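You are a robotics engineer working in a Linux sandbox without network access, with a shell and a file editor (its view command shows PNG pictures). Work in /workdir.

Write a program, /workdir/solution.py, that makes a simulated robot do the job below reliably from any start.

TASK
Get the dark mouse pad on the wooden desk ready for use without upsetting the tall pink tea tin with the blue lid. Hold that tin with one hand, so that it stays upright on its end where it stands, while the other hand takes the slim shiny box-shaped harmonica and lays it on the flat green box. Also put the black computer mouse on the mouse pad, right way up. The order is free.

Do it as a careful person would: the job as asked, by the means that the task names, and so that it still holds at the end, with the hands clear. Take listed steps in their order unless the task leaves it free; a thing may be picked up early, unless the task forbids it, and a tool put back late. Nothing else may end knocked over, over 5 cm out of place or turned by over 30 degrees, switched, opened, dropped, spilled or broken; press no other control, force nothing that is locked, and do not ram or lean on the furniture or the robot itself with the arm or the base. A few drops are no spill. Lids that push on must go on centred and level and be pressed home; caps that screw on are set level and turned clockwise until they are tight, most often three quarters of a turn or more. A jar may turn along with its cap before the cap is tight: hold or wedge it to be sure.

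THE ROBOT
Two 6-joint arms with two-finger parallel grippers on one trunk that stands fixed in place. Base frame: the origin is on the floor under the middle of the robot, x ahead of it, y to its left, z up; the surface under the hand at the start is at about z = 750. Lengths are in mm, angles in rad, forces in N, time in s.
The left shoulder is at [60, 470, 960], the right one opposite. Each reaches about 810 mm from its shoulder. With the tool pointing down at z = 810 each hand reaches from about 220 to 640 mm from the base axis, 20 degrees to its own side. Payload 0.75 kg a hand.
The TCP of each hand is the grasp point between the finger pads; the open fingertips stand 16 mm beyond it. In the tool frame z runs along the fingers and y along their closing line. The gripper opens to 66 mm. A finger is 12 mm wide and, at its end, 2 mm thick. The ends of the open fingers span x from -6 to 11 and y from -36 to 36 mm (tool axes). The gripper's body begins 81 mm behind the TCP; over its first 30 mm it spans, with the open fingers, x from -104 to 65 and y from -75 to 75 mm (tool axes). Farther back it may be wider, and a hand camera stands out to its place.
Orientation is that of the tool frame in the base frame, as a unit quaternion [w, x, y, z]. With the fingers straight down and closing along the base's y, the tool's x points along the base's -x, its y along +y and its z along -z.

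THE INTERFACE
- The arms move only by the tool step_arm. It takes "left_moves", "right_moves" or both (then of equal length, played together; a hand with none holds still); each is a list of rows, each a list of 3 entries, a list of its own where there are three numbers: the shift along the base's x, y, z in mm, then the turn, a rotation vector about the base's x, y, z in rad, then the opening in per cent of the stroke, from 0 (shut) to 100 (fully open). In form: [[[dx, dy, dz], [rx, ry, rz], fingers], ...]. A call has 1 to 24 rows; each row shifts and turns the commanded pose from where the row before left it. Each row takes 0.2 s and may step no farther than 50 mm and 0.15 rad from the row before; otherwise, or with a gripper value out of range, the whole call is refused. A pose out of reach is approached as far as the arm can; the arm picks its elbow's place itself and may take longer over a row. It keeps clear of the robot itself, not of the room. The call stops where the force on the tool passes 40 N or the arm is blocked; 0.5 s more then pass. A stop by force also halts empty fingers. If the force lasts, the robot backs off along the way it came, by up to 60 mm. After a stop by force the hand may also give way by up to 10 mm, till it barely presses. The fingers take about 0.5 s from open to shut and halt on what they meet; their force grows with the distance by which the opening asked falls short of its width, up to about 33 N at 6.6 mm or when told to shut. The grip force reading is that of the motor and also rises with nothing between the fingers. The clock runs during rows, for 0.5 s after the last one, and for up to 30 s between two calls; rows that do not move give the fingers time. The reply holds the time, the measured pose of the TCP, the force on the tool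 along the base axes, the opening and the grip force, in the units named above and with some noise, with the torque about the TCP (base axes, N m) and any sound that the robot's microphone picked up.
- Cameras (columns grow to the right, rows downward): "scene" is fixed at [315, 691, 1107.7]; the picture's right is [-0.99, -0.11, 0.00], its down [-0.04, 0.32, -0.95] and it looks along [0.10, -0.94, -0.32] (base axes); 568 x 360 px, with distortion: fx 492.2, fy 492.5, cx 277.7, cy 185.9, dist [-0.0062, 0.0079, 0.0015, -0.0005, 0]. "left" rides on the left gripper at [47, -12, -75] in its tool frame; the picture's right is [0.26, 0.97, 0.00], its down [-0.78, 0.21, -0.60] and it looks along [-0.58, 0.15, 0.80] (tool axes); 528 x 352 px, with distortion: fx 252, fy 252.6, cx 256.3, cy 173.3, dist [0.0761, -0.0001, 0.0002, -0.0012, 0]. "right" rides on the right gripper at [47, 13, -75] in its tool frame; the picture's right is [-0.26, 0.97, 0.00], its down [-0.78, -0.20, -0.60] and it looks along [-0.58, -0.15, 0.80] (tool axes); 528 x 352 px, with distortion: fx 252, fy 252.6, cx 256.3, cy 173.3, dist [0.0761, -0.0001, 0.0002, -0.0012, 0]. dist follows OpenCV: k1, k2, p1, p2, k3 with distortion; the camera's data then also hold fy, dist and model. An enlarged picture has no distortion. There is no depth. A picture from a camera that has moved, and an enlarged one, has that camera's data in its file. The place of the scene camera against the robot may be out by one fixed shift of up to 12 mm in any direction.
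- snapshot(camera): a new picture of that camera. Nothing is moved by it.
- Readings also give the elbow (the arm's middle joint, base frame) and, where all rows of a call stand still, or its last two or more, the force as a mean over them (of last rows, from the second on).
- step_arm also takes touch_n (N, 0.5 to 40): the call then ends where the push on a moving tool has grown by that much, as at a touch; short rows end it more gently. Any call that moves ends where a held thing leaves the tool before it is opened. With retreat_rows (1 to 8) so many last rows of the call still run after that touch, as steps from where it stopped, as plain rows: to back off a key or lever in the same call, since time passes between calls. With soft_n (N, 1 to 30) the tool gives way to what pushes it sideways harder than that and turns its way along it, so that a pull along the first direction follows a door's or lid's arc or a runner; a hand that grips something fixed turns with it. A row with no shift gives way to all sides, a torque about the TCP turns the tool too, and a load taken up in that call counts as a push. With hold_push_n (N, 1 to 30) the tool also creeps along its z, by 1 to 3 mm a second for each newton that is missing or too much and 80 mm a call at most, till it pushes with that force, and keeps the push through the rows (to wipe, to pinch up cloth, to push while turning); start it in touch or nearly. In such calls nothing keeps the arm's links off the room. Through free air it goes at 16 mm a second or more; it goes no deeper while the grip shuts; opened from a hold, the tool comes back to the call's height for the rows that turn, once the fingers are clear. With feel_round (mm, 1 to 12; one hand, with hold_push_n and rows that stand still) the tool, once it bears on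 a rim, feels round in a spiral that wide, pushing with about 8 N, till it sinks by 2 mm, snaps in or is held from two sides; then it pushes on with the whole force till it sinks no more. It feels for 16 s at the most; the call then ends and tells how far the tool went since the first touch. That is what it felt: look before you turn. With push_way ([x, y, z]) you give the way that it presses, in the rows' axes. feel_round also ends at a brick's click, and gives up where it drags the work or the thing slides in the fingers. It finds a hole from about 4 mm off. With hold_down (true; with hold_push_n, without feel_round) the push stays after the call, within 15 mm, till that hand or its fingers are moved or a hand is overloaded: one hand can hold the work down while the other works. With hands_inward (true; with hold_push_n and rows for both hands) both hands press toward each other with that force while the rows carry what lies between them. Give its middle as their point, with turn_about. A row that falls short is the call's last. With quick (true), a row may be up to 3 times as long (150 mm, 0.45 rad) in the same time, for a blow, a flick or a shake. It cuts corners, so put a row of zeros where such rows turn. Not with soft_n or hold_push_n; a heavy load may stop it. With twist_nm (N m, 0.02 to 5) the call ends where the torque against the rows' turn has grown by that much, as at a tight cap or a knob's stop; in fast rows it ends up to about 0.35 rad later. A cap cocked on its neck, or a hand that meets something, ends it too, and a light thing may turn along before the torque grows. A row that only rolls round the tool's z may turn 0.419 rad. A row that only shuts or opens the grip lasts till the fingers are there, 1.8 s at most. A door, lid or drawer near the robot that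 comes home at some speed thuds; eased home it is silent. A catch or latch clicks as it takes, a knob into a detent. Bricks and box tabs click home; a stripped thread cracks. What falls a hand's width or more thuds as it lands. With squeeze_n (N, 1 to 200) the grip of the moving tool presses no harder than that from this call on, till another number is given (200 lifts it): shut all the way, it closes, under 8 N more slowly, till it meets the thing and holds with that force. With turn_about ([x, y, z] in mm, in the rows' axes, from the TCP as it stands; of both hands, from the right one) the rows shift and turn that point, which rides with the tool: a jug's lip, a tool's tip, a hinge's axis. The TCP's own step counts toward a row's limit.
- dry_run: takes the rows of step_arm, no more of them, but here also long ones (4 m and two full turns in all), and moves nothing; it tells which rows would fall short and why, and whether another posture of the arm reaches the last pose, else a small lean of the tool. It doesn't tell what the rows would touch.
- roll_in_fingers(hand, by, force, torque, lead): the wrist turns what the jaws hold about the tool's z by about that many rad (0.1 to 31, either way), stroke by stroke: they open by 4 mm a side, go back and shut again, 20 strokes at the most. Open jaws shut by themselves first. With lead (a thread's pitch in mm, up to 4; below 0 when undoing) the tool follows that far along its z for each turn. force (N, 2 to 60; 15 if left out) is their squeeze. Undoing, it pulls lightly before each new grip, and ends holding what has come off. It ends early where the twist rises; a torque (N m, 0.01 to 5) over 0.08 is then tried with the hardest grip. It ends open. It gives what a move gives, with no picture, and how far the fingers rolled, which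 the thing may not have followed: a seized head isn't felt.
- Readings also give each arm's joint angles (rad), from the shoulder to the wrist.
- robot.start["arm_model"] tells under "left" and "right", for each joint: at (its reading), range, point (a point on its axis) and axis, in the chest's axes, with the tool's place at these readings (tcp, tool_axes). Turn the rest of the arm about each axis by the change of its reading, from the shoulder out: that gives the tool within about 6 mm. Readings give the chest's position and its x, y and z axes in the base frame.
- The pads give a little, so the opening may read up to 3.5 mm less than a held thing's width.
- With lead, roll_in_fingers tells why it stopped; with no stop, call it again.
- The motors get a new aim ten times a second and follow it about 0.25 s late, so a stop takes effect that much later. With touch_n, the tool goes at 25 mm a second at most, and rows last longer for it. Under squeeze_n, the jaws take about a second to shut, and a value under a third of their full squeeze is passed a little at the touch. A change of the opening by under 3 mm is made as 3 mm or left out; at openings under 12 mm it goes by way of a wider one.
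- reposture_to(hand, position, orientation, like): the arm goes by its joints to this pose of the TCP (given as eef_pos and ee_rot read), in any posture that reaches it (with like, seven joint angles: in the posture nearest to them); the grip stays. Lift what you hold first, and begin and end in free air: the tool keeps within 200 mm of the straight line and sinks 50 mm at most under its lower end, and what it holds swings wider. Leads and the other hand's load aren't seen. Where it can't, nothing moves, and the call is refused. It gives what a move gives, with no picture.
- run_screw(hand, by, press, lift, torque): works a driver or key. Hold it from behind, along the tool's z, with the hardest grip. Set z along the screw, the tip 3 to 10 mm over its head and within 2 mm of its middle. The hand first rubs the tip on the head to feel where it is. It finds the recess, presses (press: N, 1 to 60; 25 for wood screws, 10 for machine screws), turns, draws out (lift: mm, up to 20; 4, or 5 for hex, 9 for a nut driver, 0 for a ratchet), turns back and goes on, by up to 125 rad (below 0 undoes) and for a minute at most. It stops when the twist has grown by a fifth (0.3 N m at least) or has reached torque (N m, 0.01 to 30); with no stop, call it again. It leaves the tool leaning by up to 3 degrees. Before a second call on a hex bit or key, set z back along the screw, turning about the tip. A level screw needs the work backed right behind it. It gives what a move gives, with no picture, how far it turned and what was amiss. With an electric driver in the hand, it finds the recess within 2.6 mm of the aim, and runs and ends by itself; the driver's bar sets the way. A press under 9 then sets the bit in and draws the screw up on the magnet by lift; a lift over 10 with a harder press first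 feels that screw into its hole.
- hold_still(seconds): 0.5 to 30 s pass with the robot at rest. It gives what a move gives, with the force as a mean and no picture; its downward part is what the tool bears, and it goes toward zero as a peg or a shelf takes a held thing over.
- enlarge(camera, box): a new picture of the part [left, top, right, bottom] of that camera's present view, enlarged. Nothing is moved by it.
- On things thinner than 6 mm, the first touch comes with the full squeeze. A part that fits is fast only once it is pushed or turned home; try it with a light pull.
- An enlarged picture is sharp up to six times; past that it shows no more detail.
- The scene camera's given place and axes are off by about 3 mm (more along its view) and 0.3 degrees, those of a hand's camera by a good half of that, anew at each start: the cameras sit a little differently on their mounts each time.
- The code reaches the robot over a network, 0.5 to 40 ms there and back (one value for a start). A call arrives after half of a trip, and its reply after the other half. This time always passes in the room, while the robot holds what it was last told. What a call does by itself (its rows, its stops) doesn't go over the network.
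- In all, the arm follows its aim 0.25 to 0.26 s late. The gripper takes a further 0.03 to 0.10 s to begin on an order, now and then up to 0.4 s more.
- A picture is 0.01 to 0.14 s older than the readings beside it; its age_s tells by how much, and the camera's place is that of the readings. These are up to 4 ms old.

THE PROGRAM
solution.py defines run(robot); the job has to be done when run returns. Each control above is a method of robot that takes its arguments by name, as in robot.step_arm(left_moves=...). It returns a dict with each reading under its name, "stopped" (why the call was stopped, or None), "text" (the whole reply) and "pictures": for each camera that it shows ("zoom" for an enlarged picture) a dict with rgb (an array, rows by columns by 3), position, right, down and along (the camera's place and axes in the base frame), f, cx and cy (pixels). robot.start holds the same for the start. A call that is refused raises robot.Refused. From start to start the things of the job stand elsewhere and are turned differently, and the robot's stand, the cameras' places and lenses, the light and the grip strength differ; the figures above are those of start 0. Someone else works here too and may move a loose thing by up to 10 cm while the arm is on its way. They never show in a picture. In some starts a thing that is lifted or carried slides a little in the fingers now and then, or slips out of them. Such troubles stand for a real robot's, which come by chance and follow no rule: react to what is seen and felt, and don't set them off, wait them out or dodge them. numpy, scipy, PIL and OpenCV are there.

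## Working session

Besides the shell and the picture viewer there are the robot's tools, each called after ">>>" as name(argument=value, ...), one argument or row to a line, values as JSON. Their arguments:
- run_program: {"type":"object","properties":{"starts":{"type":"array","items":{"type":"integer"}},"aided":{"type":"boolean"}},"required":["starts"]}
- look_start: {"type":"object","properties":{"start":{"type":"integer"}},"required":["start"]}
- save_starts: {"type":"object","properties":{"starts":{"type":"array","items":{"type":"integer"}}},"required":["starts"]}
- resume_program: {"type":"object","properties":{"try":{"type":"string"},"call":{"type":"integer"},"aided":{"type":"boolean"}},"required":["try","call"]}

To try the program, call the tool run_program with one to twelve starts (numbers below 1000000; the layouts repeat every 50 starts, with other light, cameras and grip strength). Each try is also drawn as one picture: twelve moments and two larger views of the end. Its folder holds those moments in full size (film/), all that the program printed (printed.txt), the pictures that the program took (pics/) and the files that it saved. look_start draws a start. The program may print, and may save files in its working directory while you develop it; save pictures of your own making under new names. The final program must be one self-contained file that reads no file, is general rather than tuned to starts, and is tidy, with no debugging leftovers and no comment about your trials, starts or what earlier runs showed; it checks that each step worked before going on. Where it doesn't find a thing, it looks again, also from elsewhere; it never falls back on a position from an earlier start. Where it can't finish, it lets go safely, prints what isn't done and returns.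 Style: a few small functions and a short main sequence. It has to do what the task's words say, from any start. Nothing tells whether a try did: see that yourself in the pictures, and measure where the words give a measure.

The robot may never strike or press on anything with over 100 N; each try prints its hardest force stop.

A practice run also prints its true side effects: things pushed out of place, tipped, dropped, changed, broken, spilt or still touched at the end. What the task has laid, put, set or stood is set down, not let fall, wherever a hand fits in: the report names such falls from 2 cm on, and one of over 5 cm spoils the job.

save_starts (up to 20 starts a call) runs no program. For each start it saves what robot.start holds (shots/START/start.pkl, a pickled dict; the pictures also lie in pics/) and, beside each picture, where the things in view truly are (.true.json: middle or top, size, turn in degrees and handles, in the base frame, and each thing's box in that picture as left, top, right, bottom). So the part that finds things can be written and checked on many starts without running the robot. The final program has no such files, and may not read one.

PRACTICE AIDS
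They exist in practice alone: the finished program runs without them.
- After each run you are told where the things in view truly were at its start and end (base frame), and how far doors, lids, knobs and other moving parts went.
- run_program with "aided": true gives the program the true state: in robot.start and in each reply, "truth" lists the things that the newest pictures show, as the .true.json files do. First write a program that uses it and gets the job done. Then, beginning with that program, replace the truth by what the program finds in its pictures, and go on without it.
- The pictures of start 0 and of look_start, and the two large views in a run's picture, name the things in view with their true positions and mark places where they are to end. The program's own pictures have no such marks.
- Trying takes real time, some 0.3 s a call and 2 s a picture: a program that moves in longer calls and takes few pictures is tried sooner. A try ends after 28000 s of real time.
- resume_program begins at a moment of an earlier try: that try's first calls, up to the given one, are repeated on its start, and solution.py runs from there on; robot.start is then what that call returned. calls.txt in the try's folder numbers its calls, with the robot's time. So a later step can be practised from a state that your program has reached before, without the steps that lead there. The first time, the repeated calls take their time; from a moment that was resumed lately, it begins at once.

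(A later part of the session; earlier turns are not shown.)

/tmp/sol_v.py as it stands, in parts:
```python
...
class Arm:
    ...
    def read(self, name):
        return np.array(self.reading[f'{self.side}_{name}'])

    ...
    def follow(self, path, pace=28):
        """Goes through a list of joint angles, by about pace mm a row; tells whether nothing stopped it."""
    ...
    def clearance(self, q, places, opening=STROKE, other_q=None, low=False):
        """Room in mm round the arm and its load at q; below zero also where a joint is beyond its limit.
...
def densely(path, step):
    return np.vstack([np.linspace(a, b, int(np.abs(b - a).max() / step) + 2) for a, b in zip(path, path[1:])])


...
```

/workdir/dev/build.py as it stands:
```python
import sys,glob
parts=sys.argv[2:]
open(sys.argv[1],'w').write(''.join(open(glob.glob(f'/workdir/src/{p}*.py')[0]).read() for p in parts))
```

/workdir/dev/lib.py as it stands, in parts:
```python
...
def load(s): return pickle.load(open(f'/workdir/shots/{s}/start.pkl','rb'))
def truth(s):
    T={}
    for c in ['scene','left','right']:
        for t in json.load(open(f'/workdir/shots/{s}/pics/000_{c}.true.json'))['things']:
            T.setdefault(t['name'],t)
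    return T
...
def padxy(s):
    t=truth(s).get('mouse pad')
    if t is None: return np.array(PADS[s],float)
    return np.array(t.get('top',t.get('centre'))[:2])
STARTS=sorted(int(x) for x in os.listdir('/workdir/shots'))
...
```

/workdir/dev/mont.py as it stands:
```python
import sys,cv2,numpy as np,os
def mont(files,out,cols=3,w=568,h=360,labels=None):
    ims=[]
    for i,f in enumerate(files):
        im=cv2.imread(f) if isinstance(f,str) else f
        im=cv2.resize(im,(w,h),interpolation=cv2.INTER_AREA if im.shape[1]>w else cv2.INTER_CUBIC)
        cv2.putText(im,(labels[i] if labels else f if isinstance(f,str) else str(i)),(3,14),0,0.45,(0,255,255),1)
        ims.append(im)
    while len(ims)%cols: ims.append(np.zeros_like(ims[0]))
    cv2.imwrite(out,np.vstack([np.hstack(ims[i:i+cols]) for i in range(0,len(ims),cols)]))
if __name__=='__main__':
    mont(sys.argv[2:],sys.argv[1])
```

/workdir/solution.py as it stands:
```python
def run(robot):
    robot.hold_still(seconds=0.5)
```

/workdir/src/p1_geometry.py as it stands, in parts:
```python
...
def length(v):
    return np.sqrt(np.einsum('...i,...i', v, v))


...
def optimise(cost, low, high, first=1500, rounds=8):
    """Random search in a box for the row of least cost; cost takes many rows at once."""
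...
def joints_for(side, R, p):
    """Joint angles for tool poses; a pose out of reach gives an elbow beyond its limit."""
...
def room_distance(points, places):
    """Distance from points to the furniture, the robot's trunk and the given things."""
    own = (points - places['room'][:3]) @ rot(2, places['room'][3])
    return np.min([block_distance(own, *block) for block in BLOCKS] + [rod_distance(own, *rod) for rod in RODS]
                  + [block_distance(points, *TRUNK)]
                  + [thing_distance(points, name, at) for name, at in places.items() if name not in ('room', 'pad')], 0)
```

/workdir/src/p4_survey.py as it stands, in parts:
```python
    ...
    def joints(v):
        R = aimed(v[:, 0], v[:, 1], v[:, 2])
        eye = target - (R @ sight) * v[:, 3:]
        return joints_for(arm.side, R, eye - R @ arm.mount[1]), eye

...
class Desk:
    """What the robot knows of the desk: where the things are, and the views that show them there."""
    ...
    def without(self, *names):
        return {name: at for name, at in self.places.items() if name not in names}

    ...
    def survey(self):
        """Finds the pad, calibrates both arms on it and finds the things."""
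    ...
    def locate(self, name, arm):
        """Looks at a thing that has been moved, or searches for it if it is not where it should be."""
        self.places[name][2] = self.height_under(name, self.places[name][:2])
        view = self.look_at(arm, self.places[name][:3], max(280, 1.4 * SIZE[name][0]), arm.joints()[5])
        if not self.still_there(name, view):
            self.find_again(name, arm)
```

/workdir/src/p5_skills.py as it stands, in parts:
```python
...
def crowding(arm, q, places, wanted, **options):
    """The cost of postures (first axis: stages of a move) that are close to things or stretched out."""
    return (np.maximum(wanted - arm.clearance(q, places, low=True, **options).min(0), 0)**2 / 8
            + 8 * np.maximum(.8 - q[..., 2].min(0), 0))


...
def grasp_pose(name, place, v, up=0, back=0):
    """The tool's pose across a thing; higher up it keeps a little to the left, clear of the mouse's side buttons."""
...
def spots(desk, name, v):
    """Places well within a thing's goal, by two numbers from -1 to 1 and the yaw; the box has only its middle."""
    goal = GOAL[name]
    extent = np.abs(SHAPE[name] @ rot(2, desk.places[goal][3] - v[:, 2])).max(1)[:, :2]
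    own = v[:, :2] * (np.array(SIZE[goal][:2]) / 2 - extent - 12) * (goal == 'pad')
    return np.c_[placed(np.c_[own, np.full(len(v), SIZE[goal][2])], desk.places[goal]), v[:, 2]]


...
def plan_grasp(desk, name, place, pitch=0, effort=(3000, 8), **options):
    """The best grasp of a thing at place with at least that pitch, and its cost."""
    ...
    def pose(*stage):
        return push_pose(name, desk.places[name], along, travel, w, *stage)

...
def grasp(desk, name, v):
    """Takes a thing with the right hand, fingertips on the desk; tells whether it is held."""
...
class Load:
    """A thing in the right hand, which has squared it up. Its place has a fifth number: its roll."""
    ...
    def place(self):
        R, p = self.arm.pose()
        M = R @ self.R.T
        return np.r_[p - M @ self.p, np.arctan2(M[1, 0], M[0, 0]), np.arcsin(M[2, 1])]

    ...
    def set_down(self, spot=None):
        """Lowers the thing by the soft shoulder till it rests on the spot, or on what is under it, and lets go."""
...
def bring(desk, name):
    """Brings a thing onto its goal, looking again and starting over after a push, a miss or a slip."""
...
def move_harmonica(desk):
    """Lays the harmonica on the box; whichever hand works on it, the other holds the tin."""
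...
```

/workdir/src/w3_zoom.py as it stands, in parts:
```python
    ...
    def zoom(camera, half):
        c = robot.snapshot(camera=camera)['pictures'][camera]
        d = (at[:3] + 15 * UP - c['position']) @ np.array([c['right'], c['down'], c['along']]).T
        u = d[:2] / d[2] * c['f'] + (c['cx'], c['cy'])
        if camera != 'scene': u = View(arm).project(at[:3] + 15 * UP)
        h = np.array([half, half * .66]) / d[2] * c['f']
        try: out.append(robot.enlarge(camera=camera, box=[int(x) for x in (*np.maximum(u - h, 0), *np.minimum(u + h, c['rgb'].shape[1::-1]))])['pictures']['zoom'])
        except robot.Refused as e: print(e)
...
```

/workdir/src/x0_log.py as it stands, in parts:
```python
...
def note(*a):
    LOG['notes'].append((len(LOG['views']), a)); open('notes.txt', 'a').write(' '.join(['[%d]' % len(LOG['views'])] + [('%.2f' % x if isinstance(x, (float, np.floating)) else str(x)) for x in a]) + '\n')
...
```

>>> resume_program(
  try="033_start48",
  call=290,
)

```text
start 48: the program ran to its end; ended at 934 s after 1 calls; force stops 1, the hardest at 40 N; side effects: none; picture: runs/035_start48/film.png
truly, at the start (base frame, mm): tea tin middle [485.0, 201.0, 809.0], turned -36.0 degrees; harmonica middle [507.0, 25.0, 763.0], turned -103.0 degrees; green string box middle [444.0, -114.0, 755.0], turned -23.0 degrees; wireless mouse middle [596.0, -124.0, 769.0], turned 10.0 degrees; mouse pad top [555.0, 141.0, 753.0], turned -90.0 degrees; foam windscreen middle [344.0, 342.0, 981.0], turned 136.0 degrees; microphone middle [337.0, 337.0, 949.0], turned to -0.0 degrees (shut -25.0, open 25.0); microphone mute button middle [307.0, 325.0, 925.0], slid to -0.0 (shut 0.0, open 2.0); toy robot middle [414.0, -229.0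, 820.0], turned -140.0 degrees; computer glass door middle [543.0, -206.0, 958.0], turned to 0.0 degrees (shut 0.0, open 42.0); microphone plug middle [319.0, 323.0, 866.0], turned -90.0 degrees; lid middle [485.0, 201.0, 860.0], turned -36.0 degrees; green string box flap middle [444.0, -115.0, 761.0], turned to -0.0 degrees (shut 0.0, open 150.0); boom head middle [389.0, 397.0, 903.0], turned to -0.0 degrees (shut -45.0, open 12.0); mouse forward button middle [565.0, -114.0, 769.0], slid to -0.0 (shut 0.0, open 1.0); mouse back button middle [567.0, -130.0, 769.0], slid to -0.0 (shut 0.0, open 1.0)
truly, at the end (base frame, mm): tea tin middle [483.0, 196.0, 809.0], turned -36.0 degrees; harmonica middle [445.0, -118.0, 772.0], turned 114.0 degrees; green string box middle [444.0, -114.0, 755.0], turned -23.0 degrees; wireless mouse middle [596.0, -134.0, 769.0], turned 49.0 degrees; mouse pad top [554.0, 139.0, 753.0], turned -90.0 degrees; foam windscreen middle [344.0, 342.0, 981.0], turned 136.0 degrees; microphone middle [337.0, 337.0, 949.0], turned to -0.0 degrees (shut -25.0, open 25.0); microphone mute button middle [307.0, 325.0, 925.0], slid to -0.0 (shut 0.0, open 2.0); boom head middle [389.0, 397.0, 903.0], turned to -0.0 degrees (shut -45.0, open 12.0); microphone cable middle [345.0, 346.0, 868.0]; microphone plug middle [319.0, 323.0, 866.0], turned -90.0 degrees; boom upper arm middle [518.0, 530.0, 965.0], turned to 0.0 degrees (shut -12.0, open 45.0); upper case fan middle [455.0, -408.0, 986.0], turned to 0.0 degrees (shut 0.0, open 360.0); boom upper link middle [533.0, 546.0, 945.0], turned to 0.0 degrees (shut -12.0, open 45.0); toy robot middle [414.0, -229.0, 820.0], turned -140.0 degrees; lower case fan middle [455.0, -408.0, 864.0],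 turned to 0.0 degrees (shut 0.0, open 360.0)
truly, parts that move: microphone turns from -25 (shut) to 25 (open) degrees: -0 at the start, -0 to -0 on the way, -0 at the end; microphone mute button slides from 0 (shut) to 2 (open) mm: -0 at the start, -0 to -0 on the way, -0 at the end; computer glass door turns from 0 (shut) to 42 (open) degrees: 0 at the start, 0 to 0 on the way, -0 at the end; green string box flap turns from 0 (shut) to 150 (open) degrees: -0 at the start, -0 to -0 on the way, -0 at the end; boom head turns from -45 (shut) to 12 (open) degrees: -0 at the start, -0 to -0 on the way, -0 at the end; mouse forward button slides from 0 (shut) to 1 (open) mm: -0 at the start, -0 to -0 on the way, -0 at the end; mouse back button slides from 0 (shut) to 1 (open) mm: -0 at the start, -0 to -0 on the way, -0 at the end; forward arrow key slides from 0 (shut) to 4 (open) mm: -0 at the start, -0 to -0 on the way, -0 at the end
```

```bash
cd /workdir/dev; python - <<'E'
import pickle,numpy as np,glob,collections
keys=collections.Counter()
for d in sorted(glob.glob('../runs/02[6-9]*')+glob.glob('../runs/03*')):
    try: S=pickle.load(open(d+'/steps.pkl','rb'))
    except Exception: continue
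    ev=[]
    for s in S:
        keys.update(s['r'].keys())
        x={k:round(v,1) for k,v in s['truth'].items() if np.isscalar(v) and abs(v)>.25 and ('mouse' in k or 'wheel' in k)}
        if x and (not ev or ev[-1][2]!=x): ev.append((s['views'],round(s['t']),x))
        for k in s['r']:
            if 'sound' in k or 'heard' in k:
                if s['r'][k]: ev.append((s['views'],round(s['t']),s['r'][k]))
    print(d[8:],ev)
print(keys)
E
head -5 ../runs/033_start48/calls.txt; grep -il "click" ../runs/*/calls.txt ../runs/*/printed.txt ../runs/*/notes.txt 2>/dev/null | head
```

```text
026_start20 [(21, 388, {'mouse back button': 0.7}), (21, 388, 'click'), (21, 395, {'mouse back button': 0.7}), (21, 408, {'mouse back button': 0.6})]
026_start30 []
026_start35 []
026_start36 []
026_start38 []
026_start39 []
027_start10 []
027_start14 []
027_start15 []
027_start16 [(24, 307, {'second mouse button': 0.6})]
027_start19 []
027_start35 []
028_start21 []
028_start22 []
028_start26 []
028_start31 [(22, 349, {'mouse back button': 1.0}), (22, 349, 'click, click, click'), (22, 352, {'mouse back button': 1.0})]
028_start32 []
028_start33 []
028_start37 []
029_start27 [(19, 320, 'click')]
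029_start29 [(21, 449, {'mouse back button': 0.3})]
030_start27 [(26, 532, {'mouse back button': 0.3}), (29, 583, {'mouse back button': 1.0}), (29, 583, 'click'), (32, 628, {'mouse back button': 0.4}), (32, 628, 'click'), (32, 635, {'mouse back button': 0.3})]
030_start29 []
031_start50 []
031_start51 []
031_start53 []
031_start55 [(24, 367, {'mouse back button': 1.0}), (24, 387, {'mouse back button': 1.1})]
031_start57 []
031_start62 []
031_start70 [(24, 367, {'mouse back button': 0.6}), (24, 367, 'click'), (24, 374, {'mouse back button': 0.6})]
031_start79 []
033_start46 [(18, 294, {'scroll wheel': -14.4}), (23, 386, {'scroll wheel': -35.6}), (27, 447, {'second mouse button': 1.2, 'scroll wheel': -35.6}), (27, 447, 'click'), (27, 449, {'scroll wheel': -35.6})]
033_start48 [(25, 426, {'scroll wheel': 2.8}), (49, 911, {'scroll wheel': 2.8, 'second mouse button': 1.2}), (49, 911, 'click'), (49, 912, {'scroll wheel': 2.8, 'second mouse button': 1.2}), (49, 916, {'scroll wheel': 2.8})]
Counter({'stopped': 3166, 't': 3166, 'left_eef_pos': 3166, 'left_ee_rot': 3166, 'left_wrist_force': 3166, 'left_wrist_torque': 3166, 'left_grip_width': 3166, 'left_finger_force': 3166, 'left_joint angles': 3166, 'left_elbow': 3166, 'right_eef_pos': 3166, 'right_ee_rot': 3166, 'right_wrist_force': 3166, 'right_wrist_torque': 3166, 'right_grip_width': 3166, 'right_finger_force': 3166, 'right_joint angles': 3166, 'right_elbow': 3166, 'chest position': 3166, 'chest axes': 3166, "right joints allow a turn about the tool's z of": 2483, "left joints allow a turn about the tool's z of": 683, 'left_mean force': 495, 'right_mean force': 495, 'head pan, tilt': 201, 'stops so far': 171, 'heard': 8, 'left hand out of reach, approached as far as the arm can': 3, 'stopped in row 10 (right hand)': 3, 'stopped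 in row 3 (left hand)': 2, 'stopped in row 13 (right hand)': 2, 'stopped in row 3 (right hand)': 2, 'stopped in row 4 (right hand)': 2, 'stopped in row 15 (right hand)': 2, 'stopped in row 7 (right hand)': 2, 'right hand out of reach, approached as far as the arm can': 2, 'stopped in row 5 (left hand)': 1, 'stopped in row 4 (left hand)': 1, 'stopped in row 8 (right hand)': 1, 'stopped in row 9 (right hand)': 1, 'stopped in row 23 (right hand)': 1, 'stopped in row 5 (right hand)': 1, 'stopped in row 14 (right hand)': 1, 'stopped in row 19 (right hand)': 1, 'stopped in row 16 (right hand)': 1})
1 2.8 s step_arm
2 2.8 s snapshot
3 5.3 s step_arm
4 5.3 s snapshot
5 8.1 s step_arm
```

```bash
cd /workdir/dev; export OMP_NUM_THREADS=1 OPENBLAS_NUM_THREADS=1; cat > gb.py <<'E'
"""mouse grasps: true relative pose and buttons"""
import pickle,sys,glob,re,numpy as np; sys.path.insert(0,'/workdir')
from solution import *
for d in sorted(sum([glob.glob(f'../runs/{r}_start*') for r in sys.argv[1:]],[])):
    try: S=pickle.load(open(d+'/steps.pkl','rb'))
    except Exception: continue
    for i,s in enumerate(S):
        if s['o'].get('squeeze_n')==30 and s['side']=='right' and S[i-1]['opening']>60:
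            T=s['truth'].get('wireless mouse') or S[i-1]['truth'].get('wireless mouse'); R,p=s['pose']
            after=[]
            for x in S[i:]:
                if x['opening']>0: break
                after.append(x)
            b=['%.1f'%max([v for k,v in x['truth'].items() if 'mouse' in k and 'button' in k]+[0]) + ('c' if x['r'].get('heard') else '') for x in after]
            ws=' '.join('%.0f'%x['r']['right_grip_width'] for x in after)
            if not T: print(d[8:],'unaided',b,ws); continue
            M=rot(2,np.radians(T[1]+90)); tip=(p+R@FINGERTIP-np.r_[T[0][:2],750])@M; z=R[:,2]@M; y=R[:,1]@M; y*=np.sign(y[1])
            print(d[8:],'tip',tip.round(),'pitch %5.2f roll %5.2f skew %5.2f xfront %2d'%(np.arctan2(z[0],-z[2]),np.arcsin(y[2]),-y[0],np.sign((R[:,0]@M)[0])),'x19 %3.0f'%(tip[0]-(19-tip[2])*z[0]/-z[2]),' '.join(b),'|',ws)
E
python gb.py 024 025 026 027 028 029 030 031 033
```

```text
Traceback (most recent call last):
  File "/workdir/dev/gb.py", line 17, in <module>
    M=rot(2,np.radians(T[1]+90)); tip=(p+R@FINGERTIP-np.r_[T[0][:2],750])@M; z=R[:,2]@M; y=R[:,1]@M; y*=np.sign(y[1])
      ^^^
NameError: name 'rot' is not defined
```

```bash
cd /workdir; python dev/build.py solution.py p1 p2 p3 p4 p5 x0; cd dev; export OMP_NUM_THREADS=1 OPENBLAS_NUM_THREADS=1; python gb.py 024 025 026 027 028 029 030 031 033
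```

```text
024_start0 tip [-12.  -6.   4.] pitch -0.17 roll -0.07 skew  0.01 xfront -1 x19 -10 0.0 0.0 0.0 0.0 | 60 60 0 0
024_start0 tip [-5.  1.  3.] pitch  0.12 roll -0.00 skew -0.09 xfront -1 x19  -7 0.0 0.0 0.0 0.0c 0.0 | 62 62 62 0 0
024_start11 tip [-22.  -3.   5.] pitch -0.80 roll  0.00 skew  0.02 xfront -1 x19  -8 0.0 0.0 0.0 0.0 0.0 0.0 0.0 | 62 62 62 62 62 62 62
024_start27 tip [-16.   4.   3.] pitch  0.66 roll -0.00 skew -0.01 xfront -1 x19 -28 0.0 0.0 0.0 0.0 0.0 0.0 0.0 | 61 59 59 59 59 59 59
024_start29 tip [-8.  1.  6.] pitch  0.64 roll -0.01 skew -0.05 xfront  1 x19 -17 0.0 0.0 0.0 0.0 0.0 0.0 0.0 | 62 62 62 62 62 62 62
024_start34 tip [-8.  0.  4.] pitch  0.73 roll  0.01 skew -0.03 xfront  1 x19 -21 0.0 0.0 0.0 0.0 0.0 0.0 0.0 | 62 62 62 62 62 62 62
025_start17 tip [-15.   4.   7.] pitch -0.77 roll -0.09 skew  0.00 xfront -1 x19  -3 0.0 0.0 0.0 0.0 0.0 | 60 60 60 0 0
025_start17 tip [21. -0.  4.] pitch -0.34 roll  0.00 skew  0.01 xfront  1 x19  26 0.4c 0.3 0.3 0.3 0.3 0.2 0.2 | 56 56 56 56 56 56 56
025_start23 tip [-16.  -1.   4.] pitch -0.77 roll -0.01 skew  0.03 xfront -1 x19  -2 0.0 0.0 0.0 0.0 0.0 0.0 0.0 | 61 61 61 61 61 60 60
025_start28 tip [-7. -4.  5.] pitch  0.47 roll -0.03 skew -0.04 xfront  1 x19 -14 0.0 0.0 0.0 0.0 0.0 0.0 0.0 | 62 62 62 62 62 62 62
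025_start29 tip [-6.  4.  8.] pitch  0.90 roll -0.13 skew -0.06 xfront -1 x19 -20 0.0 0.0 0.0 0.0 0.0 | 59 59 59 59 59
026_start20 tip [-8. -5.  4.] pitch  0.48 roll  0.01 skew -0.03 xfront -1 x19 -16 0.7c 0.7 0.7 0.7 0.7 0.6 0.6 | 61 61 61 61 61 61 61
026_start30 tip [-20.   2.  10.] pitch -0.97 roll -0.13 skew  0.06 xfront  1 x19  -6 0.0 0.0 0.0 0.0 0.0 0.0 0.0 | 60 59 59 59 59 58 58
026_start36 tip [-20.   1.   4.] pitch -0.68 roll  0.01 skew  0.01 xfront -1 x19  -8 0.0 0.0 0.0 0.0 0.0 0.0 0.0 | 61 59 59 59 59 59 59
026_start38 tip [-17.   1.   5.] pitch -0.52 roll  0.00 skew  0.03 xfront -1 x19  -9 0.0 0.0 0.0 0.0 0.0 0.0 0.0 | 61 61 60 59 59 59 59
026_start39 tip [-5. -3.  3.] pitch  0.66 roll -0.06 skew -0.04 xfront -1 x19 -17 0.0 0.0 0.0 0.0 0.0 0.0 0.0 | 61 61 61 61 61 61 61
027_start10 tip [-15.  -0.   3.] pitch -0.60 roll -0.02 skew  0.03 xfront -1 x19  -5 0.0 0.0 0.0 0.0 0.0 0.0 0.0 | 61 61 61 58 58 58 58
027_start14 tip [-17.  -5.   8.] pitch  0.42 roll  0.02 skew  0.05 xfront  1 x19 -22 0.0 0.0 0.0 0.0 0.0 0.0 0.0 | 62 62 62 62 62 62 62
027_start15 tip [-22.  -1.   6.] pitch -0.63 roll -0.00 skew -0.02 xfront -1 x19 -12 0.0 0.0 0.0 0.0 0.0 0.0 0.0 | 61 60 60 60 60 60 60
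027_start16 tip [ 1. -4.  6.] pitch -0.67 roll  0.00 skew  0.05 xfront -1 x19  10 0.0 0.0 0.6 0.6 | 61 61 0 0
027_start16 tip [ 0. -8.  5.] pitch -0.62 roll  0.01 skew  0.05 xfront -1 x19  11 0.0 0.0 0.0 0.0 0.0 0.0 0.0 | 61 60 60 60 60 60 60
027_start19 tip [-2.  6.  3.] pitch  0.42 roll  0.01 skew -0.01 xfront  1 x19  -9 0.0 0.0 0.0 0.1 0.1 0.0 0.0 | 62 62 62 62 62 62 62
027_start35 tip [-19.  -6.   3.] pitch -0.53 roll  0.02 skew  0.00 xfront -1 x19 -10 0.2 0.0 0.0 0.0 0.0 0.0 0.0 | 60 59 59 59 59 59 59
028_start21 tip [-20.  -3.   2.] pitch -0.61 roll  0.02 skew  0.01 xfront  1 x19  -8 0.0 0.0 0.0 0.0 0.0 0.0 0.0 | 61 60 60 60 60 60 60
028_start22 tip [-13.   2.   6.] pitch  0.26 roll -0.15 skew -0.10 xfront -1 x19 -17 0.0 0.0 0.0 0.0 0.0 0.0 0.0 | 60 59 59 59 59 59 59
028_start26 tip [-11.  -0.   3.] pitch  0.35 roll -0.01 skew -0.05 xfront -1 x19 -17 0.2 0.2 0.2 0.2 0.2 0.2 0.2 | 62 62 62 62 62 62 62
028_start31 tip [-10.  -6.  -0.] pitch  0.39 roll  0.01 skew  0.07 xfront -1 x19 -18 0.0 0.0 0.0 | 61 0 0
028_start31 tip [-9. -7.  2.] pitch  0.47 roll -0.01 skew -0.03 xfront  1 x19 -18 0.0 0.0 0.0 1.0c 1.0 1.0 1.0 | 62 62 62 61 61 61 61
028_start32 tip [-15.   4.   2.] pitch -0.62 roll  0.01 skew  0.02 xfront -1 x19  -2 0.0 0.0 0.0 0.0 0.0 0.0 0.0 | 61 61 61 61 61 61 61
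028_start33 tip [-17.  -1.   6.] pitch -0.90 roll  0.03 skew  0.01 xfront  1 x19  -0 0.0 0.0 0.0 0.0 0.0 0.0 0.0 | 61 61 61 61 61 61 61
028_start37 tip [-17.   4.   2.] pitch -0.56 roll -0.00 skew -0.01 xfront  1 x19  -7 0.0 0.0 0.0 0.0 0.0 0.0 0.0 | 61 60 60 60 60 60 60
029_start27 tip [-14.  -1.   3.] pitch  0.66 roll -0.01 skew -0.02 xfront -1 x19 -26 0.1 0.0c 0.0 0.0 0.0 0.0 0.0 | 62 55 55 54 54 54 54
029_start29 tip [-6.  0.  5.] pitch  0.60 roll -0.00 skew -0.05 xfront  1 x19 -16 0.0 0.0 0.0 0.1 0.3 0.0 0.0 | 62 62 62 61 61 59 59
030_start27 tip [-16.   0.   4.] pitch  0.64 roll -0.01 skew -0.03 xfront -1 x19 -27 0.0 0.0 0.0 | 62 0 0
030_start27 tip [-13.   0.   4.] pitch  0.62 roll -0.00 skew -0.03 xfront -1 x19 -24 0.2 0.0 0.0 | 61 0 0
030_start27 tip [-14.  -1.   3.] pitch  0.60 roll -0.01 skew -0.04 xfront -1 x19 -25 0.3 0.0 0.0 | 61 0 0
030_start27 tip [-14.  -1.   5.] pitch  0.66 roll -0.00 skew -0.04 xfront -1 x19 -24 1.0c 0.0 0.0 | 60 0 0
030_start27 tip [-14.   0.   6.] pitch  0.62 roll  0.00 skew -0.03 xfront -1 x19 -23 0.4c 0.3 0.3 0.3 0.3 0.3 0.3 | 60 60 60 60 60 60 60
030_start29 tip [-8. -2.  3.] pitch  0.59 roll -0.01 skew -0.05 xfront  1 x19 -18 0.0 0.0 0.0 0.0 0.0 0.0 0.0 | 62 62 62 62 62 62 62
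031_start50 tip [-7. -2.  2.] pitch  0.36 roll -0.01 skew  0.03 xfront  1 x19 -14 0.0 0.0 0.0 0.0 0.0 0.0 0.0 | 61 61 61 61 61 61 61
031_start51 tip [-7.  1.  6.] pitch  0.40 roll -0.04 skew -0.03 xfront  1 x19 -12 0.0 0.0 0.0 0.0 0.0 0.0 0.0 | 61 61 61 61 61 61 61
031_start53 tip [-8. -1.  1.] pitch  0.34 roll -0.01 skew -0.01 xfront  1 x19 -14 0.0 0.0 0.0 0.0 | 62 62 0 0
031_start53 tip [-8.  0.  2.] pitch  0.35 roll -0.01 skew -0.02 xfront  1 x19 -14 0.0 0.0 0.0 0.0 0.0 0.0 0.0 | 62 62 62 62 62 62 62
031_start55 tip [-13.   4.   3.] pitch  0.35 roll  0.01 skew  0.02 xfront  1 x19 -19 0.1 0.1 1.0 1.0 1.0 1.0 1.0 1.0 1.1 1.1 | 62 62 54 54 54 54 54 54 56 56
031_start57 tip [-16.  -1.   1.] pitch  0.40 roll -0.01 skew -0.08 xfront -1 x19 -23 0.0 0.0 0.1 0.1 0.1 0.1 0.1 | 62 62 62 62 62 62 62
031_start62 tip [-11.  -1.   5.] pitch  0.48 roll -0.00 skew -0.00 xfront  1 x19 -18 0.0 0.0 0.0 0.0 0.0 0.0 0.0 | 62 62 62 62 62 62 62
031_start70 tip [-6. -3.  5.] pitch  0.49 roll  0.00 skew -0.04 xfront -1 x19 -14 0.6c 0.6 0.6 0.6 0.6 0.6 0.6 | 61 61 61 61 61 61 61
031_start79 tip [-9.  1.  2.] pitch  0.67 roll -0.01 skew -0.03 xfront -1 x19 -22 0.0 0.0 0.0 0.0 0.0 0.0 0.0 | 62 61 61 60 60 60 60
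033_start46 tip [-21.   5.   7.] pitch -0.80 roll -0.14 skew  0.03 xfront  1 x19  -8 0.0 0.0 0.0 0.0 0.0 0.0 0.0 | 60 60 60 60 60 60 60
```

```bash
cd /workdir; cat src/w3_zoom.py; ls pics | head; for d in runs/*; do n=$(ls $d/pics 2>/dev/null | grep -c zoom); [ $n -gt 0 ] && echo $d $n; done; python - <<'E'
import json
for c in ('scene','left','right'):
  for t in json.load(open(f'/workdir/shots/48/pics/000_{c}.true.json'))['things']:
    if 'mouse' in t['name']: print(c,t)
E
```

```text
def run(robot):
    import pickle
    desk = Desk(robot); desk.survey(); arm = desk.right; at = desk.places['mouse']; out = []
    desk.left.travel(REST['left'], desk.places)
    def zoom(camera, half):
        c = robot.snapshot(camera=camera)['pictures'][camera]
        d = (at[:3] + 15 * UP - c['position']) @ np.array([c['right'], c['down'], c['along']]).T
        u = d[:2] / d[2] * c['f'] + (c['cx'], c['cy'])
        if camera != 'scene': u = View(arm).project(at[:3] + 15 * UP)
        h = np.array([half, half * .66]) / d[2] * c['f']
        try: out.append(robot.enlarge(camera=camera, box=[int(x) for x in (*np.maximum(u - h, 0), *np.minimum(u + h, c['rgb'].shape[1::-1]))])['pictures']['zoom'])
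        except robot.Refused as e: print(e)
    zoom('scene', 80)
    for az in (np.pi, np.pi / 2, -np.pi / 2, 0):
        way = rot(2, at[3] + az)[:, 0]
        def joints(v):
            return joints_for('right', aimed(v[:, 0], v[:, 1], v[:, 2]), at[:3] + v[:, 3:4] * way + v[:, 4:5] * UP + v[:, 5:6] * np.cross(way, UP))
        def cost(v):
            q = joints(v); R, p = tool_pose('right', q); eye = p + R @ arm.mount[1]; C = R @ arm.mount[0]
            d = at[:3] + 15 * UP - eye; a = np.einsum('nij,ni->nj', C, d); dist = length(d)
            off = np.maximum(np.abs(a[:, 0] / dist) - .4, 0) + np.maximum(a[:, 1] / dist + .15, 0) + np.maximum(-a[:, 1] / dist - .42, 0) + np.maximum(-a[:, 2] / dist, 0)
            return np.maximum(20 - arm.clearance(q, desk.places), 0) + 100 * off + 20 * (1 + d @ way / dist)**.5 + 10 * np.maximum(.8 - q[:, 2], 0)
        v, c = optimise(cost, [-4, 0, -4, 0, 20, -100], [4, 1.7, 4, 300, 200, 100], 6000, 14); print(az, v, c)
        if c < 14:
            try: arm.travel(joints(v[None])[0], desk.places); zoom('right', 75)
            except Trouble as e: print(e)
    pickle.dump(out, open('zoom.pkl', 'wb'))
runs/003_start4 4
runs/004_start16 8
runs/004_start21 8
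runs/004_start6 8
runs/004_start7 8
runs/006_start21 8
runs/007_start21 40
runs/007_start6 12
runs/016_start3 8
scene {'name': 'wireless mouse', 'centre': [596.0, -124.0, 769.0], 'size': [63.0, 117.0, 38.0], 'yaw': 10.0, 'tilt': 0, 'foot_top_z': [750.0, 788.0], 'box': [360, 225, 415, 281]}
scene {'name': 'mouse pad', 'top': [555.0, 141.0, 753.0], 'size': [288.0, 230.0], 'yaw': -90.0}
scene {'name': 'mouse forward button', 'centre': [565.0, -114.0, 769.0], 'handles': [[562.0, -115.0, 769.0]], 'moves': 'slides', 'axis': [0.98, 0.18, 0.0], 'now': -0.0, 'shut_open': [0.0, 1.0]}
scene {'name': 'mouse back button', 'centre': [567.0, -130.0, 769.0], 'handles': [[565.0, -130.0, 769.0]], 'moves': 'slides', 'axis': [0.98, 0.18, 0.0], 'now': -0.0, 'shut_open': [0.0, 1.0]}
left {'name': 'wireless mouse', 'centre': [596.0, -124.0, 769.0], 'size': [63.0, 117.0, 38.0], 'yaw': 10.0, 'tilt': 0, 'foot_top_z': [750.0, 788.0], 'box': [26, 171, 57, 187]}
left {'name': 'mouse pad', 'top': [555.0, 141.0, 753.0], 'size': [288.0, 230.0], 'yaw': -90.0}
left {'name': 'mouse forward button', 'centre': [565.0, -114.0, 769.0], 'handles': [[562.0, -115.0, 769.0]], 'moves': 'slides', 'axis': [0.98, 0.18, 0.0], 'now': -0.0, 'shut_open': [0.0, 1.0]}
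left {'name': 'mouse back button', 'centre': [567.0, -130.0, 769.0], 'handles': [[565.0, -130.0, 769.0]], 'moves': 'slides', 'axis': [0.98, 0.18, 0.0], 'now': -0.0, 'shut_open': [0.0, 1.0]}
right {'name': 'wireless mouse', 'centre': [596.0, -124.0, 769.0], 'size': [63.0, 117.0, 38.0], 'yaw': 10.0, 'tilt': 0, 'foot_top_z': [750.0, 788.0], 'box': [257, 195, 328, 243]}
right {'name': 'mouse pad', 'top': [555.0, 141.0, 753.0], 'size': [288.0, 230.0], 'yaw': -90.0}
right {'name': 'mouse forward button', 'centre': [565.0, -114.0, 769.0], 'handles': [[562.0, -115.0, 769.0]], 'moves': 'slides', 'axis': [0.98, 0.18, 0.0], 'now': -0.0, 'shut_open': [0.0, 1.0], 'box': [290, 206, 298, 211]}
right {'name': 'mouse back button', 'centre': [567.0, -130.0, 769.0], 'handles': [[565.0, -130.0, 769.0]], 'moves': 'slides', 'axis': [0.98, 0.18, 0.0], 'now': -0.0, 'shut_open': [0.0, 1.0], 'box': [280, 209, 288, 214]}
```

```bash
cd /workdir; ls runs/016_start3/pics | grep zoom; python - <<'E'
import pickle,cv2,numpy as np
Z=pickle.load(open('runs/016_start3/zoom.pkl','rb'))
ims=[cv2.resize((255*(z['rgb']/255.)**.45).astype(np.uint8)[:,:,::-1],(640,425)) for z in Z]
print(len(ims))
while len(ims)<4: ims.append(ims[0]*0)
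cv2.imwrite('m1.png',np.vstack([np.hstack(ims[:2]),np.hstack(ims[2:4])]))
E
```

```text
044_zoom.json
044_zoom.png
052_zoom.json
052_zoom.png
058_zoom.json
058_zoom.png
064_zoom.json
064_zoom.png
4
```

View /workdir/m1.png

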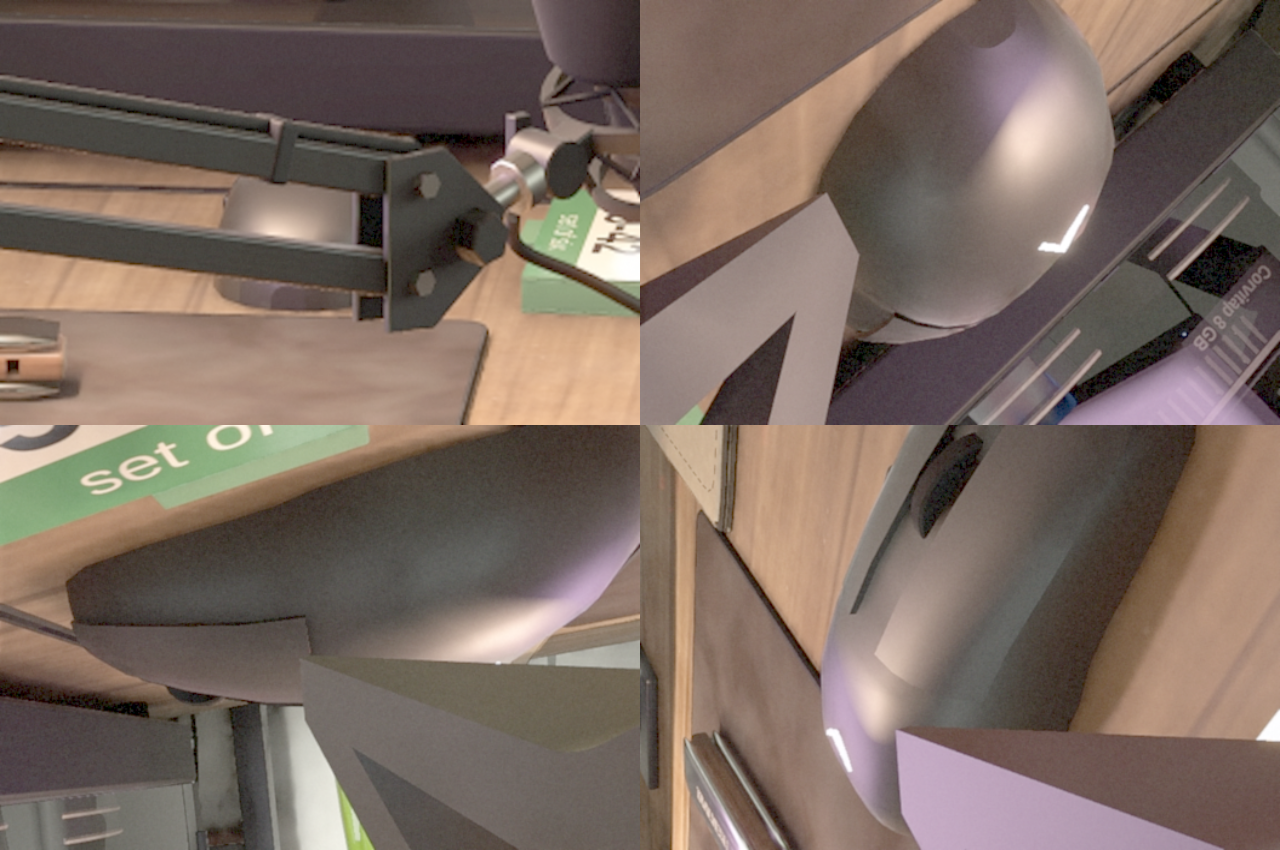

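```bash
cd /workdir; cat dev/build.py; cat > src/w6_buttons.py <<'E'


def run(robot):
    global spots
    desk = Desk(robot); desk.survey(); arm = desk.right
    move_harmonica(desk)
    rest = desk.without('mouse', 'pad'); V = np.array([(f, p, 0, 0, -12.5) for f in (-1, 1) for p in (-.65, .65)])
    def cost(v):
        at = spots(desk, 'mouse', v); total = np.maximum(75 - room_distance(at[:, :3] + 20 * UP, rest), 0) + (v[:, :2]**4).sum(1)
        for g in V: total = total + np.minimum(crowding(arm, np.stack([joints_for('right', *grasp_pose('mouse', at, g + 0 * at[:, :1], *a)) for a in ((0, 0), (25, 45))]), rest, 20), 60)
        return total
    best, c = optimise(cost, [-1, -1, -4], [1, 1, 4]); spot = spots(desk, 'mouse', best[None])[0]; note('spot', spot, c)
    bring(desk, 'mouse')
    def T():
        m = [t for t in arm.reading['truth'] if t['name'] == 'wireless mouse']
        return np.array([*m[0]['centre'], m[0]['yaw'], m[0]['tilt']]) if m else np.zeros(5)
    def B(): return ''.join('%s=%.1f' % (t['name'].replace('mouse', '').replace('button', '').strip(), t['now']) for t in arm.reading['truth'] if abs(t.get('now', 0)) > .05 and 'mouse' in t['name']) + ('!' if arm.reading.get('heard') else '')
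    def relocate():
        for _ in range(4):
            d = desk.places['mouse'] - spot
            if length(d[:2]) < 22 and abs((d[3] + np.pi) % (2 * np.pi) - np.pi) < .2: return
            v, c = plan_grasp(desk, 'mouse', desk.places['mouse'])
            if grasp(desk, 'mouse', v):
                load = Load(desk, 'mouse', v); now = load.place(); goal = np.r_[spot, 0.]; goal[3] += np.round((now[3] - goal[3]) / (2 * np.pi)) * 2 * np.pi
                ways = [np.array([now, np.r_[now[:2], 782, now[3:]], np.r_[goal[:2], 782, goal[3] + k * 2 * np.pi, 0]]) for k in (-1, 0, 1)]
                room = [arm.clearance(load.joints(densely(w, 4)), desk.without('pad'), low=True).min() - .01 * abs(k) for w, k in zip(ways, (-1, 0, 1))]; way = ways[np.argmax(room)]
                note('relocate', room)
                if max(room) < 3: way[2] = (way[1] + way[2]) / 2
                arm.follow(load.joints(densely(way, 4)), 14); load.set_down(way[2])
            desk.locate('mouse', arm)
    for flip, pitch, roll, along in TRIALS:
        relocate(); v = np.array([flip, pitch, roll, 0, along])
        c = crowding(arm, np.stack([joints_for('right', *grasp_pose('mouse', desk.places['mouse'], v, *a)) for a in ((0, 0), (25, 45))])[:, None], desk.without('mouse'), 12)[0]
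        if c > 12: note('SKIP', v, c); continue
        if grasp(desk, 'mouse', v):
            (R, p), t = arm.pose(), T(); M = rot(2, np.radians(t[3] + 90)); tip = (p + R @ FINGERTIP - np.r_[t[:2], 753]) @ M; z = R[:, 2] @ M
            out = ['%.1f %s' % (arm.read('grip_width'), B())]; load = Load(desk, 'mouse', v); now = load.place()
            for d in ((0, 0, 29, 0, 0), (-20, -20, 29, .3, 0), (0, 0, 29, 0, 0)):
                arm.follow(load.joints(densely([load.place(), now + d], 4)), 8 if len(out) == 1 else 18); out.append('%.1f t%.0f %s' % (arm.read('grip_width'), T()[4], B()))
            note('TRY', 'pitch %5.2f xfront %2d roll %5.2f along %d' % (np.arctan2(z[0], -z[2]), np.sign((R[:, 0] @ M)[0]), roll, along), tip.round(), ' | '.join(out))
            load.set_down()
        else: note('MISS', v)
        desk.locate('mouse', arm)
TRIALS = [(f, p, r, a) for r, a in ((0, -12.5), (-.07, -12.5), (0, -7), (0, -17), (-.07, -7)) for p in (-.65, -.3, 0, .5) for f in (-1, 1)]
E
python dev/build.py solution.py p1 p2 p3 p4 p5 w6 x0; cd dev; python - <<'E'
import sys; sys.path.insert(0,'..')
from solution import *
for f in (-1,1):
    R,p=grasp_pose('mouse',np.zeros(4),np.array([f,-.6,-.1,0,-12.])); print(f,R[:,2],R[:,0],R[:,1],p+R@FINGERTIP)
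E
python lay.py 2>/dev/null | head -50
```

```text
import sys,glob
parts=sys.argv[2:]
open(sys.argv[1],'w').write(''.join(open(glob.glob(f'/workdir/src/{p}*.py')[0]).read() for p in parts))
-1 [ 0.56 -0.08 -0.82] [-0.83 -0.06 -0.56] [ 0.   1.  -0.1] [-7.48  0.    9.38]
1 [ 0.56 -0.08 -0.82] [0.83 0.06 0.56] [-0.  -1.   0.1] [-7.48  0.    9.38]
```

```bash
cd /workdir/dev; python - <<'E'
from lib import *
for n in STARTS:
    T=truth(n); p=padxy(n)
    if p[0]<520 and p[1]<100: print(n,p,T['tea tin']['centre'][:2],T['wireless mouse']['centre'][:2],T['wireless mouse']['yaw'])
E
```

```text
1 [505.  91.] [482.0, 124.0] [480.0, -158.0] 167.0
3 [505.  91.] [577.0, 169.0] [438.0, -147.0] 177.0
5 [505.  91.] [490.0, 169.0] [477.0, -148.0] 136.0
7 [505.  91.] [520.0, 188.0] [514.0, -162.0] -66.0
10 [505.  91.] [488.0, 140.0] [487.0, -150.0] 14.0
11 [505.  91.] [489.0, 169.0] [556.0, -145.0] 4.0
14 [505.  91.] [539.0, 110.0] [475.0, -144.0] -177.0
16 [505.  41.] [430.0, 84.0] [532.0, -219.0] 35.0
17 [505.  91.] [410.0, 159.0] [536.0, -143.0] 17.0
19 [505.  91.] [448.0, 150.0] [479.0, -148.0] -172.0
21 [505.  91.] [457.0, 146.0] [500.0, -124.0] 103.0
23 [505.  91.] [565.0, 159.0] [532.0, -165.0] 94.0
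26 [505.  91.] [541.0, 176.0] [481.0, -176.0] -67.0
27 [505.  91.] [424.0, 47.0] [517.0, -125.0] -77.0
28 [505.  91.] [562.0, 147.0] [512.0, -166.0] -52.0
29 [505.  91.] [404.0, 51.0] [534.0, -177.0] -89.0
30 [505.  91.] [490.0, 191.0] [538.0, -169.0] 100.0
32 [505.  91.] [573.0, 104.0] [507.0, -181.0] 52.0
35 [505.  91.] [496.0, 179.0] [471.0, -172.0] 113.0
39 [505.  91.] [521.0, 92.0] [528.0, -183.0] -61.0
44 [505.  91.] [418.0, 147.0] [471.0, -178.0] -57.0
47 [505.  91.] [561.0, 156.0] [514.0, -163.0] -178.0
49 [505.  91.] [491.0, 166.0] [497.0, -174.0] 106.0
```

>>> run_program(
  starts=[3,47],
  aided=true,
)

```text
start 3: the program ran to its end; ended at 11675 s after 2805 calls; force stops 32, the hardest at 40 N; side effects: wireless mouse was let fall 4 cm into its place; picture: runs/036_start3/film.png
truly, at the start (base frame, mm): tea tin middle [577.0, 169.0, 809.0], turned 159.0 degrees; harmonica middle [550.0, 21.0, 763.0], turned -173.0 degrees; green string box middle [311.0, -147.0, 755.0], turned 89.0 degrees; wireless mouse middle [438.0, -147.0, 769.0], turned 177.0 degrees; mouse pad top [505.0, 91.0, 753.0], turned -90.0 degrees; computer glass door middle [492.0, -257.0, 958.0], turned to 0.0 degrees (shut 0.0, open 42.0); foam windscreen middle [294.0, 292.0, 981.0], turned 136.0 degrees; boom head middle [339.0, 347.0, 903.0], turned to -0.0 degrees (shut -45.0, open 12.0); microphone middle [287.0, 287.0, 949.0], turned to -0.0 degrees (shut -25.0, open 25.0); lid middle [577.0, 169.0, 860.0], turned 159.0 degrees; toy robot middle [363.0, -281.0, 820.0], turned -140.0 degrees; second mouse button middle [420.0, -176.0, 773.0], slid to -0.0 (shut 0.0, open 1.0); forward arrow key middle [484.0, 267.0, 778.0], slid to -0.0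 (shut 0.0, open 4.0); scroll wheel middle [436.0, -179.0, 772.0], turned to 0.0 degrees (shut 0.0, open 360.0); end key middle [503.0, 267.0, 780.0], slid to -0.0 (shut 0.0, open 4.0); down arrow key middle [484.0, 287.0, 778.0], slid to -0.0 (shut 0.0, open 4.0)
truly, at the end (base frame, mm): tea tin middle [593.0, 163.0, 809.0], turned 159.0 degrees; harmonica middle [312.0, -147.0, 772.0], turned -137.0 degrees; green string box middle [311.0, -147.0, 755.0], turned 89.0 degrees; wireless mouse middle [502.0, 112.0, 772.0], turned -142.0 degrees; mouse pad top [514.0, 89.0, 753.0], turned -90.0 degrees; second mouse button middle [509.0, 78.0, 776.0], slid to -0.0 (shut 0.0, open 1.0); scroll wheel middle [522.0, 86.0, 775.0], turned to -0.0 degrees (shut 0.0, open 360.0); main mouse button middle [534.0, 98.0, 776.0], slid to -0.0 (shut 0.0, open 1.0); mouse forward button middle [535.0, 118.0, 772.0], slid to -0.0 (shut 0.0, open 1.0); mouse pad middle [514.0, 89.0, 751.0], turned -89.0 degrees; mouse back button middle [525.0, 131.0, 772.0], slid to -0.0 (shut 0.0, open 1.0); lid middle [593.0, 163.0, 860.0], turned 159.0 degrees; monitor power button middle [664.0, 32.0, 881.0], slid to -0.0 (shut 0.0, open 2.0); foam windscreen middle [294.0, 292.0, 981.0], turned 136.0 degrees; microphone middle [287.0, 287.0, 949.0], turned to -0.0 degrees (shut -25.0, open 25.0); end key middle [503.0, 267.0, 780.0], slid to -0.0 (shut 0.0, open 4.0)
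truly, parts that move: computer glass door turns from 0 (shut) to 42 (open) degrees: 0 at the start, 0 to 0 on the way, 0 at the end; boom head turns from -45 (shut) to 12 (open) degrees: -0 at the start, -0 to -0 on the way, -0 at the end; microphone turns from -25 (shut) to 25 (open) degrees: -0 at the start, -0 to -0 on the way, -0 at the end; second mouse button slides from 0 (shut) to 1 (open) mm: -0 at the start, -0 to -0 on the way, -0 at the end; forward arrow key slides from 0 (shut) to 4 (open) mm: -0 at the start, -0 to -0 on the way, -0 at the end; scroll wheel turns from 0 (shut) to 360 (open) degrees: 0 at the start, 0 to 0 on the way, -0 at the end; end key slides from 0 (shut) to 4 (open) mm: -0 at the start, -0 to -0 on the way, -0 at the end; down arrow key slides from 0 (shut) to 4 (open) mm: -0 at the start, -0 to -0 on the way, -0 at the end

start 47: the program ran to its end; ended at 1091 s after 449 calls; force stops 24, the hardest at 40 N; side effects: wireless mouse was let fall 3 cm into its place; picture: runs/036_start47/film.png
truly, at the start (base frame, mm): tea tin middle [561.0, 156.0, 809.0], turned 59.0 degrees; harmonica middle [457.0, 41.0, 763.0], turned -176.0 degrees; green string box middle [353.0, -158.0, 755.0], turned 100.0 degrees; wireless mouse middle [514.0, -163.0, 769.0], turned -178.0 degrees; mouse pad top [505.0, 91.0, 753.0], turned -90.0 degrees; foam windscreen middle [294.0, 292.0, 981.0], turned 136.0 degrees; microphone middle [287.0, 287.0, 949.0], turned to -0.0 degrees (shut -25.0, open 25.0); microphone plug middle [269.0, 273.0, 866.0], turned -90.0 degrees; microphone cable middle [295.0, 296.0, 868.0]; boom head middle [339.0, 347.0, 903.0], turned to -0.0 degrees (shut -45.0, open 12.0); computer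 glass door middle [492.0, -257.0, 958.0], turned to 0.0 degrees (shut 0.0, open 42.0); toy robot middle [363.0, -281.0, 820.0], turned -140.0 degrees; green string box flap middle [354.0, -158.0, 761.0], turned to -0.0 degrees (shut 0.0, open 150.0); lid middle [561.0, 156.0, 860.0], turned 59.0 degrees; forward arrow key middle [484.0, 267.0, 778.0], slid to -0.0 (shut 0.0, open 4.0); down arrow key middle [484.0, 287.0, 778.0], slid to -0.0 (shut 0.0, open 4.0)
truly, at the end (base frame, mm): tea tin middle [567.0, 153.0, 809.0], turned 60.0 degrees; harmonica middle [357.0, -156.0, 772.0], turned 145.0 degrees; green string box middle [353.0, -158.0, 755.0], turned 100.0 degrees; wireless mouse middle [465.0, 57.0, 772.0], turned 3.0 degrees; mouse pad top [508.0, 90.0, 753.0], turned -90.0 degrees; mouse forward button middle [435.0, 71.0, 772.0], slid to -0.0 (shut 0.0, open 1.0); main mouse button middle [448.0, 87.0, 776.0], slid to -0.0 (shut 0.0, open 1.0); mouse back button middle [436.0, 55.0, 772.0], slid to -0.0 (shut 0.0, open 1.0); scroll wheel middle [463.0, 89.0, 775.0], turned to -0.0 degrees (shut 0.0, open 360.0); second mouse button middle [479.0, 88.0, 776.0], slid to -0.0 (shut 0.0, open 1.0); mouse pad middle [508.0, 90.0, 751.0], turned -89.0 degrees; lid middle [567.0, 153.0, 860.0], turned 60.0 degrees; forward arrow key middle [484.0, 267.0, 778.0], slid to -0.0 (shut 0.0, open 4.0); end key middle [503.0, 267.0, 780.0], slid to -0.0 (shut 0.0, open 4.0); page down key middle [522.0, 266.0, 782.0], slid to -0.0 (shut 0.0, open 4.0); page up key middle [541.0, 266.0, 784.0], slid to -0.0 (shut 0.0, open 4.0)
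truly, parts that move: microphone turns from -25 (shut) to 25 (open) degrees: -0 at the start, -0 to -0 on the way, -0 at the end; boom head turns from -45 (shut) to 12 (open) degrees: -0 at the start, -0 to -0 on the way, -0 at the end; computer glass door turns from 0 (shut) to 42 (open) degrees: 0 at the start, 0 to 0 on the way, 0 at the end; green string box flap turns from 0 (shut) to 150 (open) degrees: -0 at the start, -0 to -0 on the way, -0 at the end; forward arrow key slides from 0 (shut) to 4 (open) mm: -0 at the start, -0 to -0 on the way, -0 at the end; down arrow key slides from 0 (shut) to 4 (open) mm: -0 at the start, -0 to -0 on the way, -0 at the end; end key slides from 0 (shut) to 4 (open) mm: -0 at the start, -0 to -0 on the way, -0 at the end; up arrow key slides from 0 (shut) to 4 (open) mm: -0 at the start, -0 to -0 on the way, -0 at the end
TROUBLE the right arm is blocked
```

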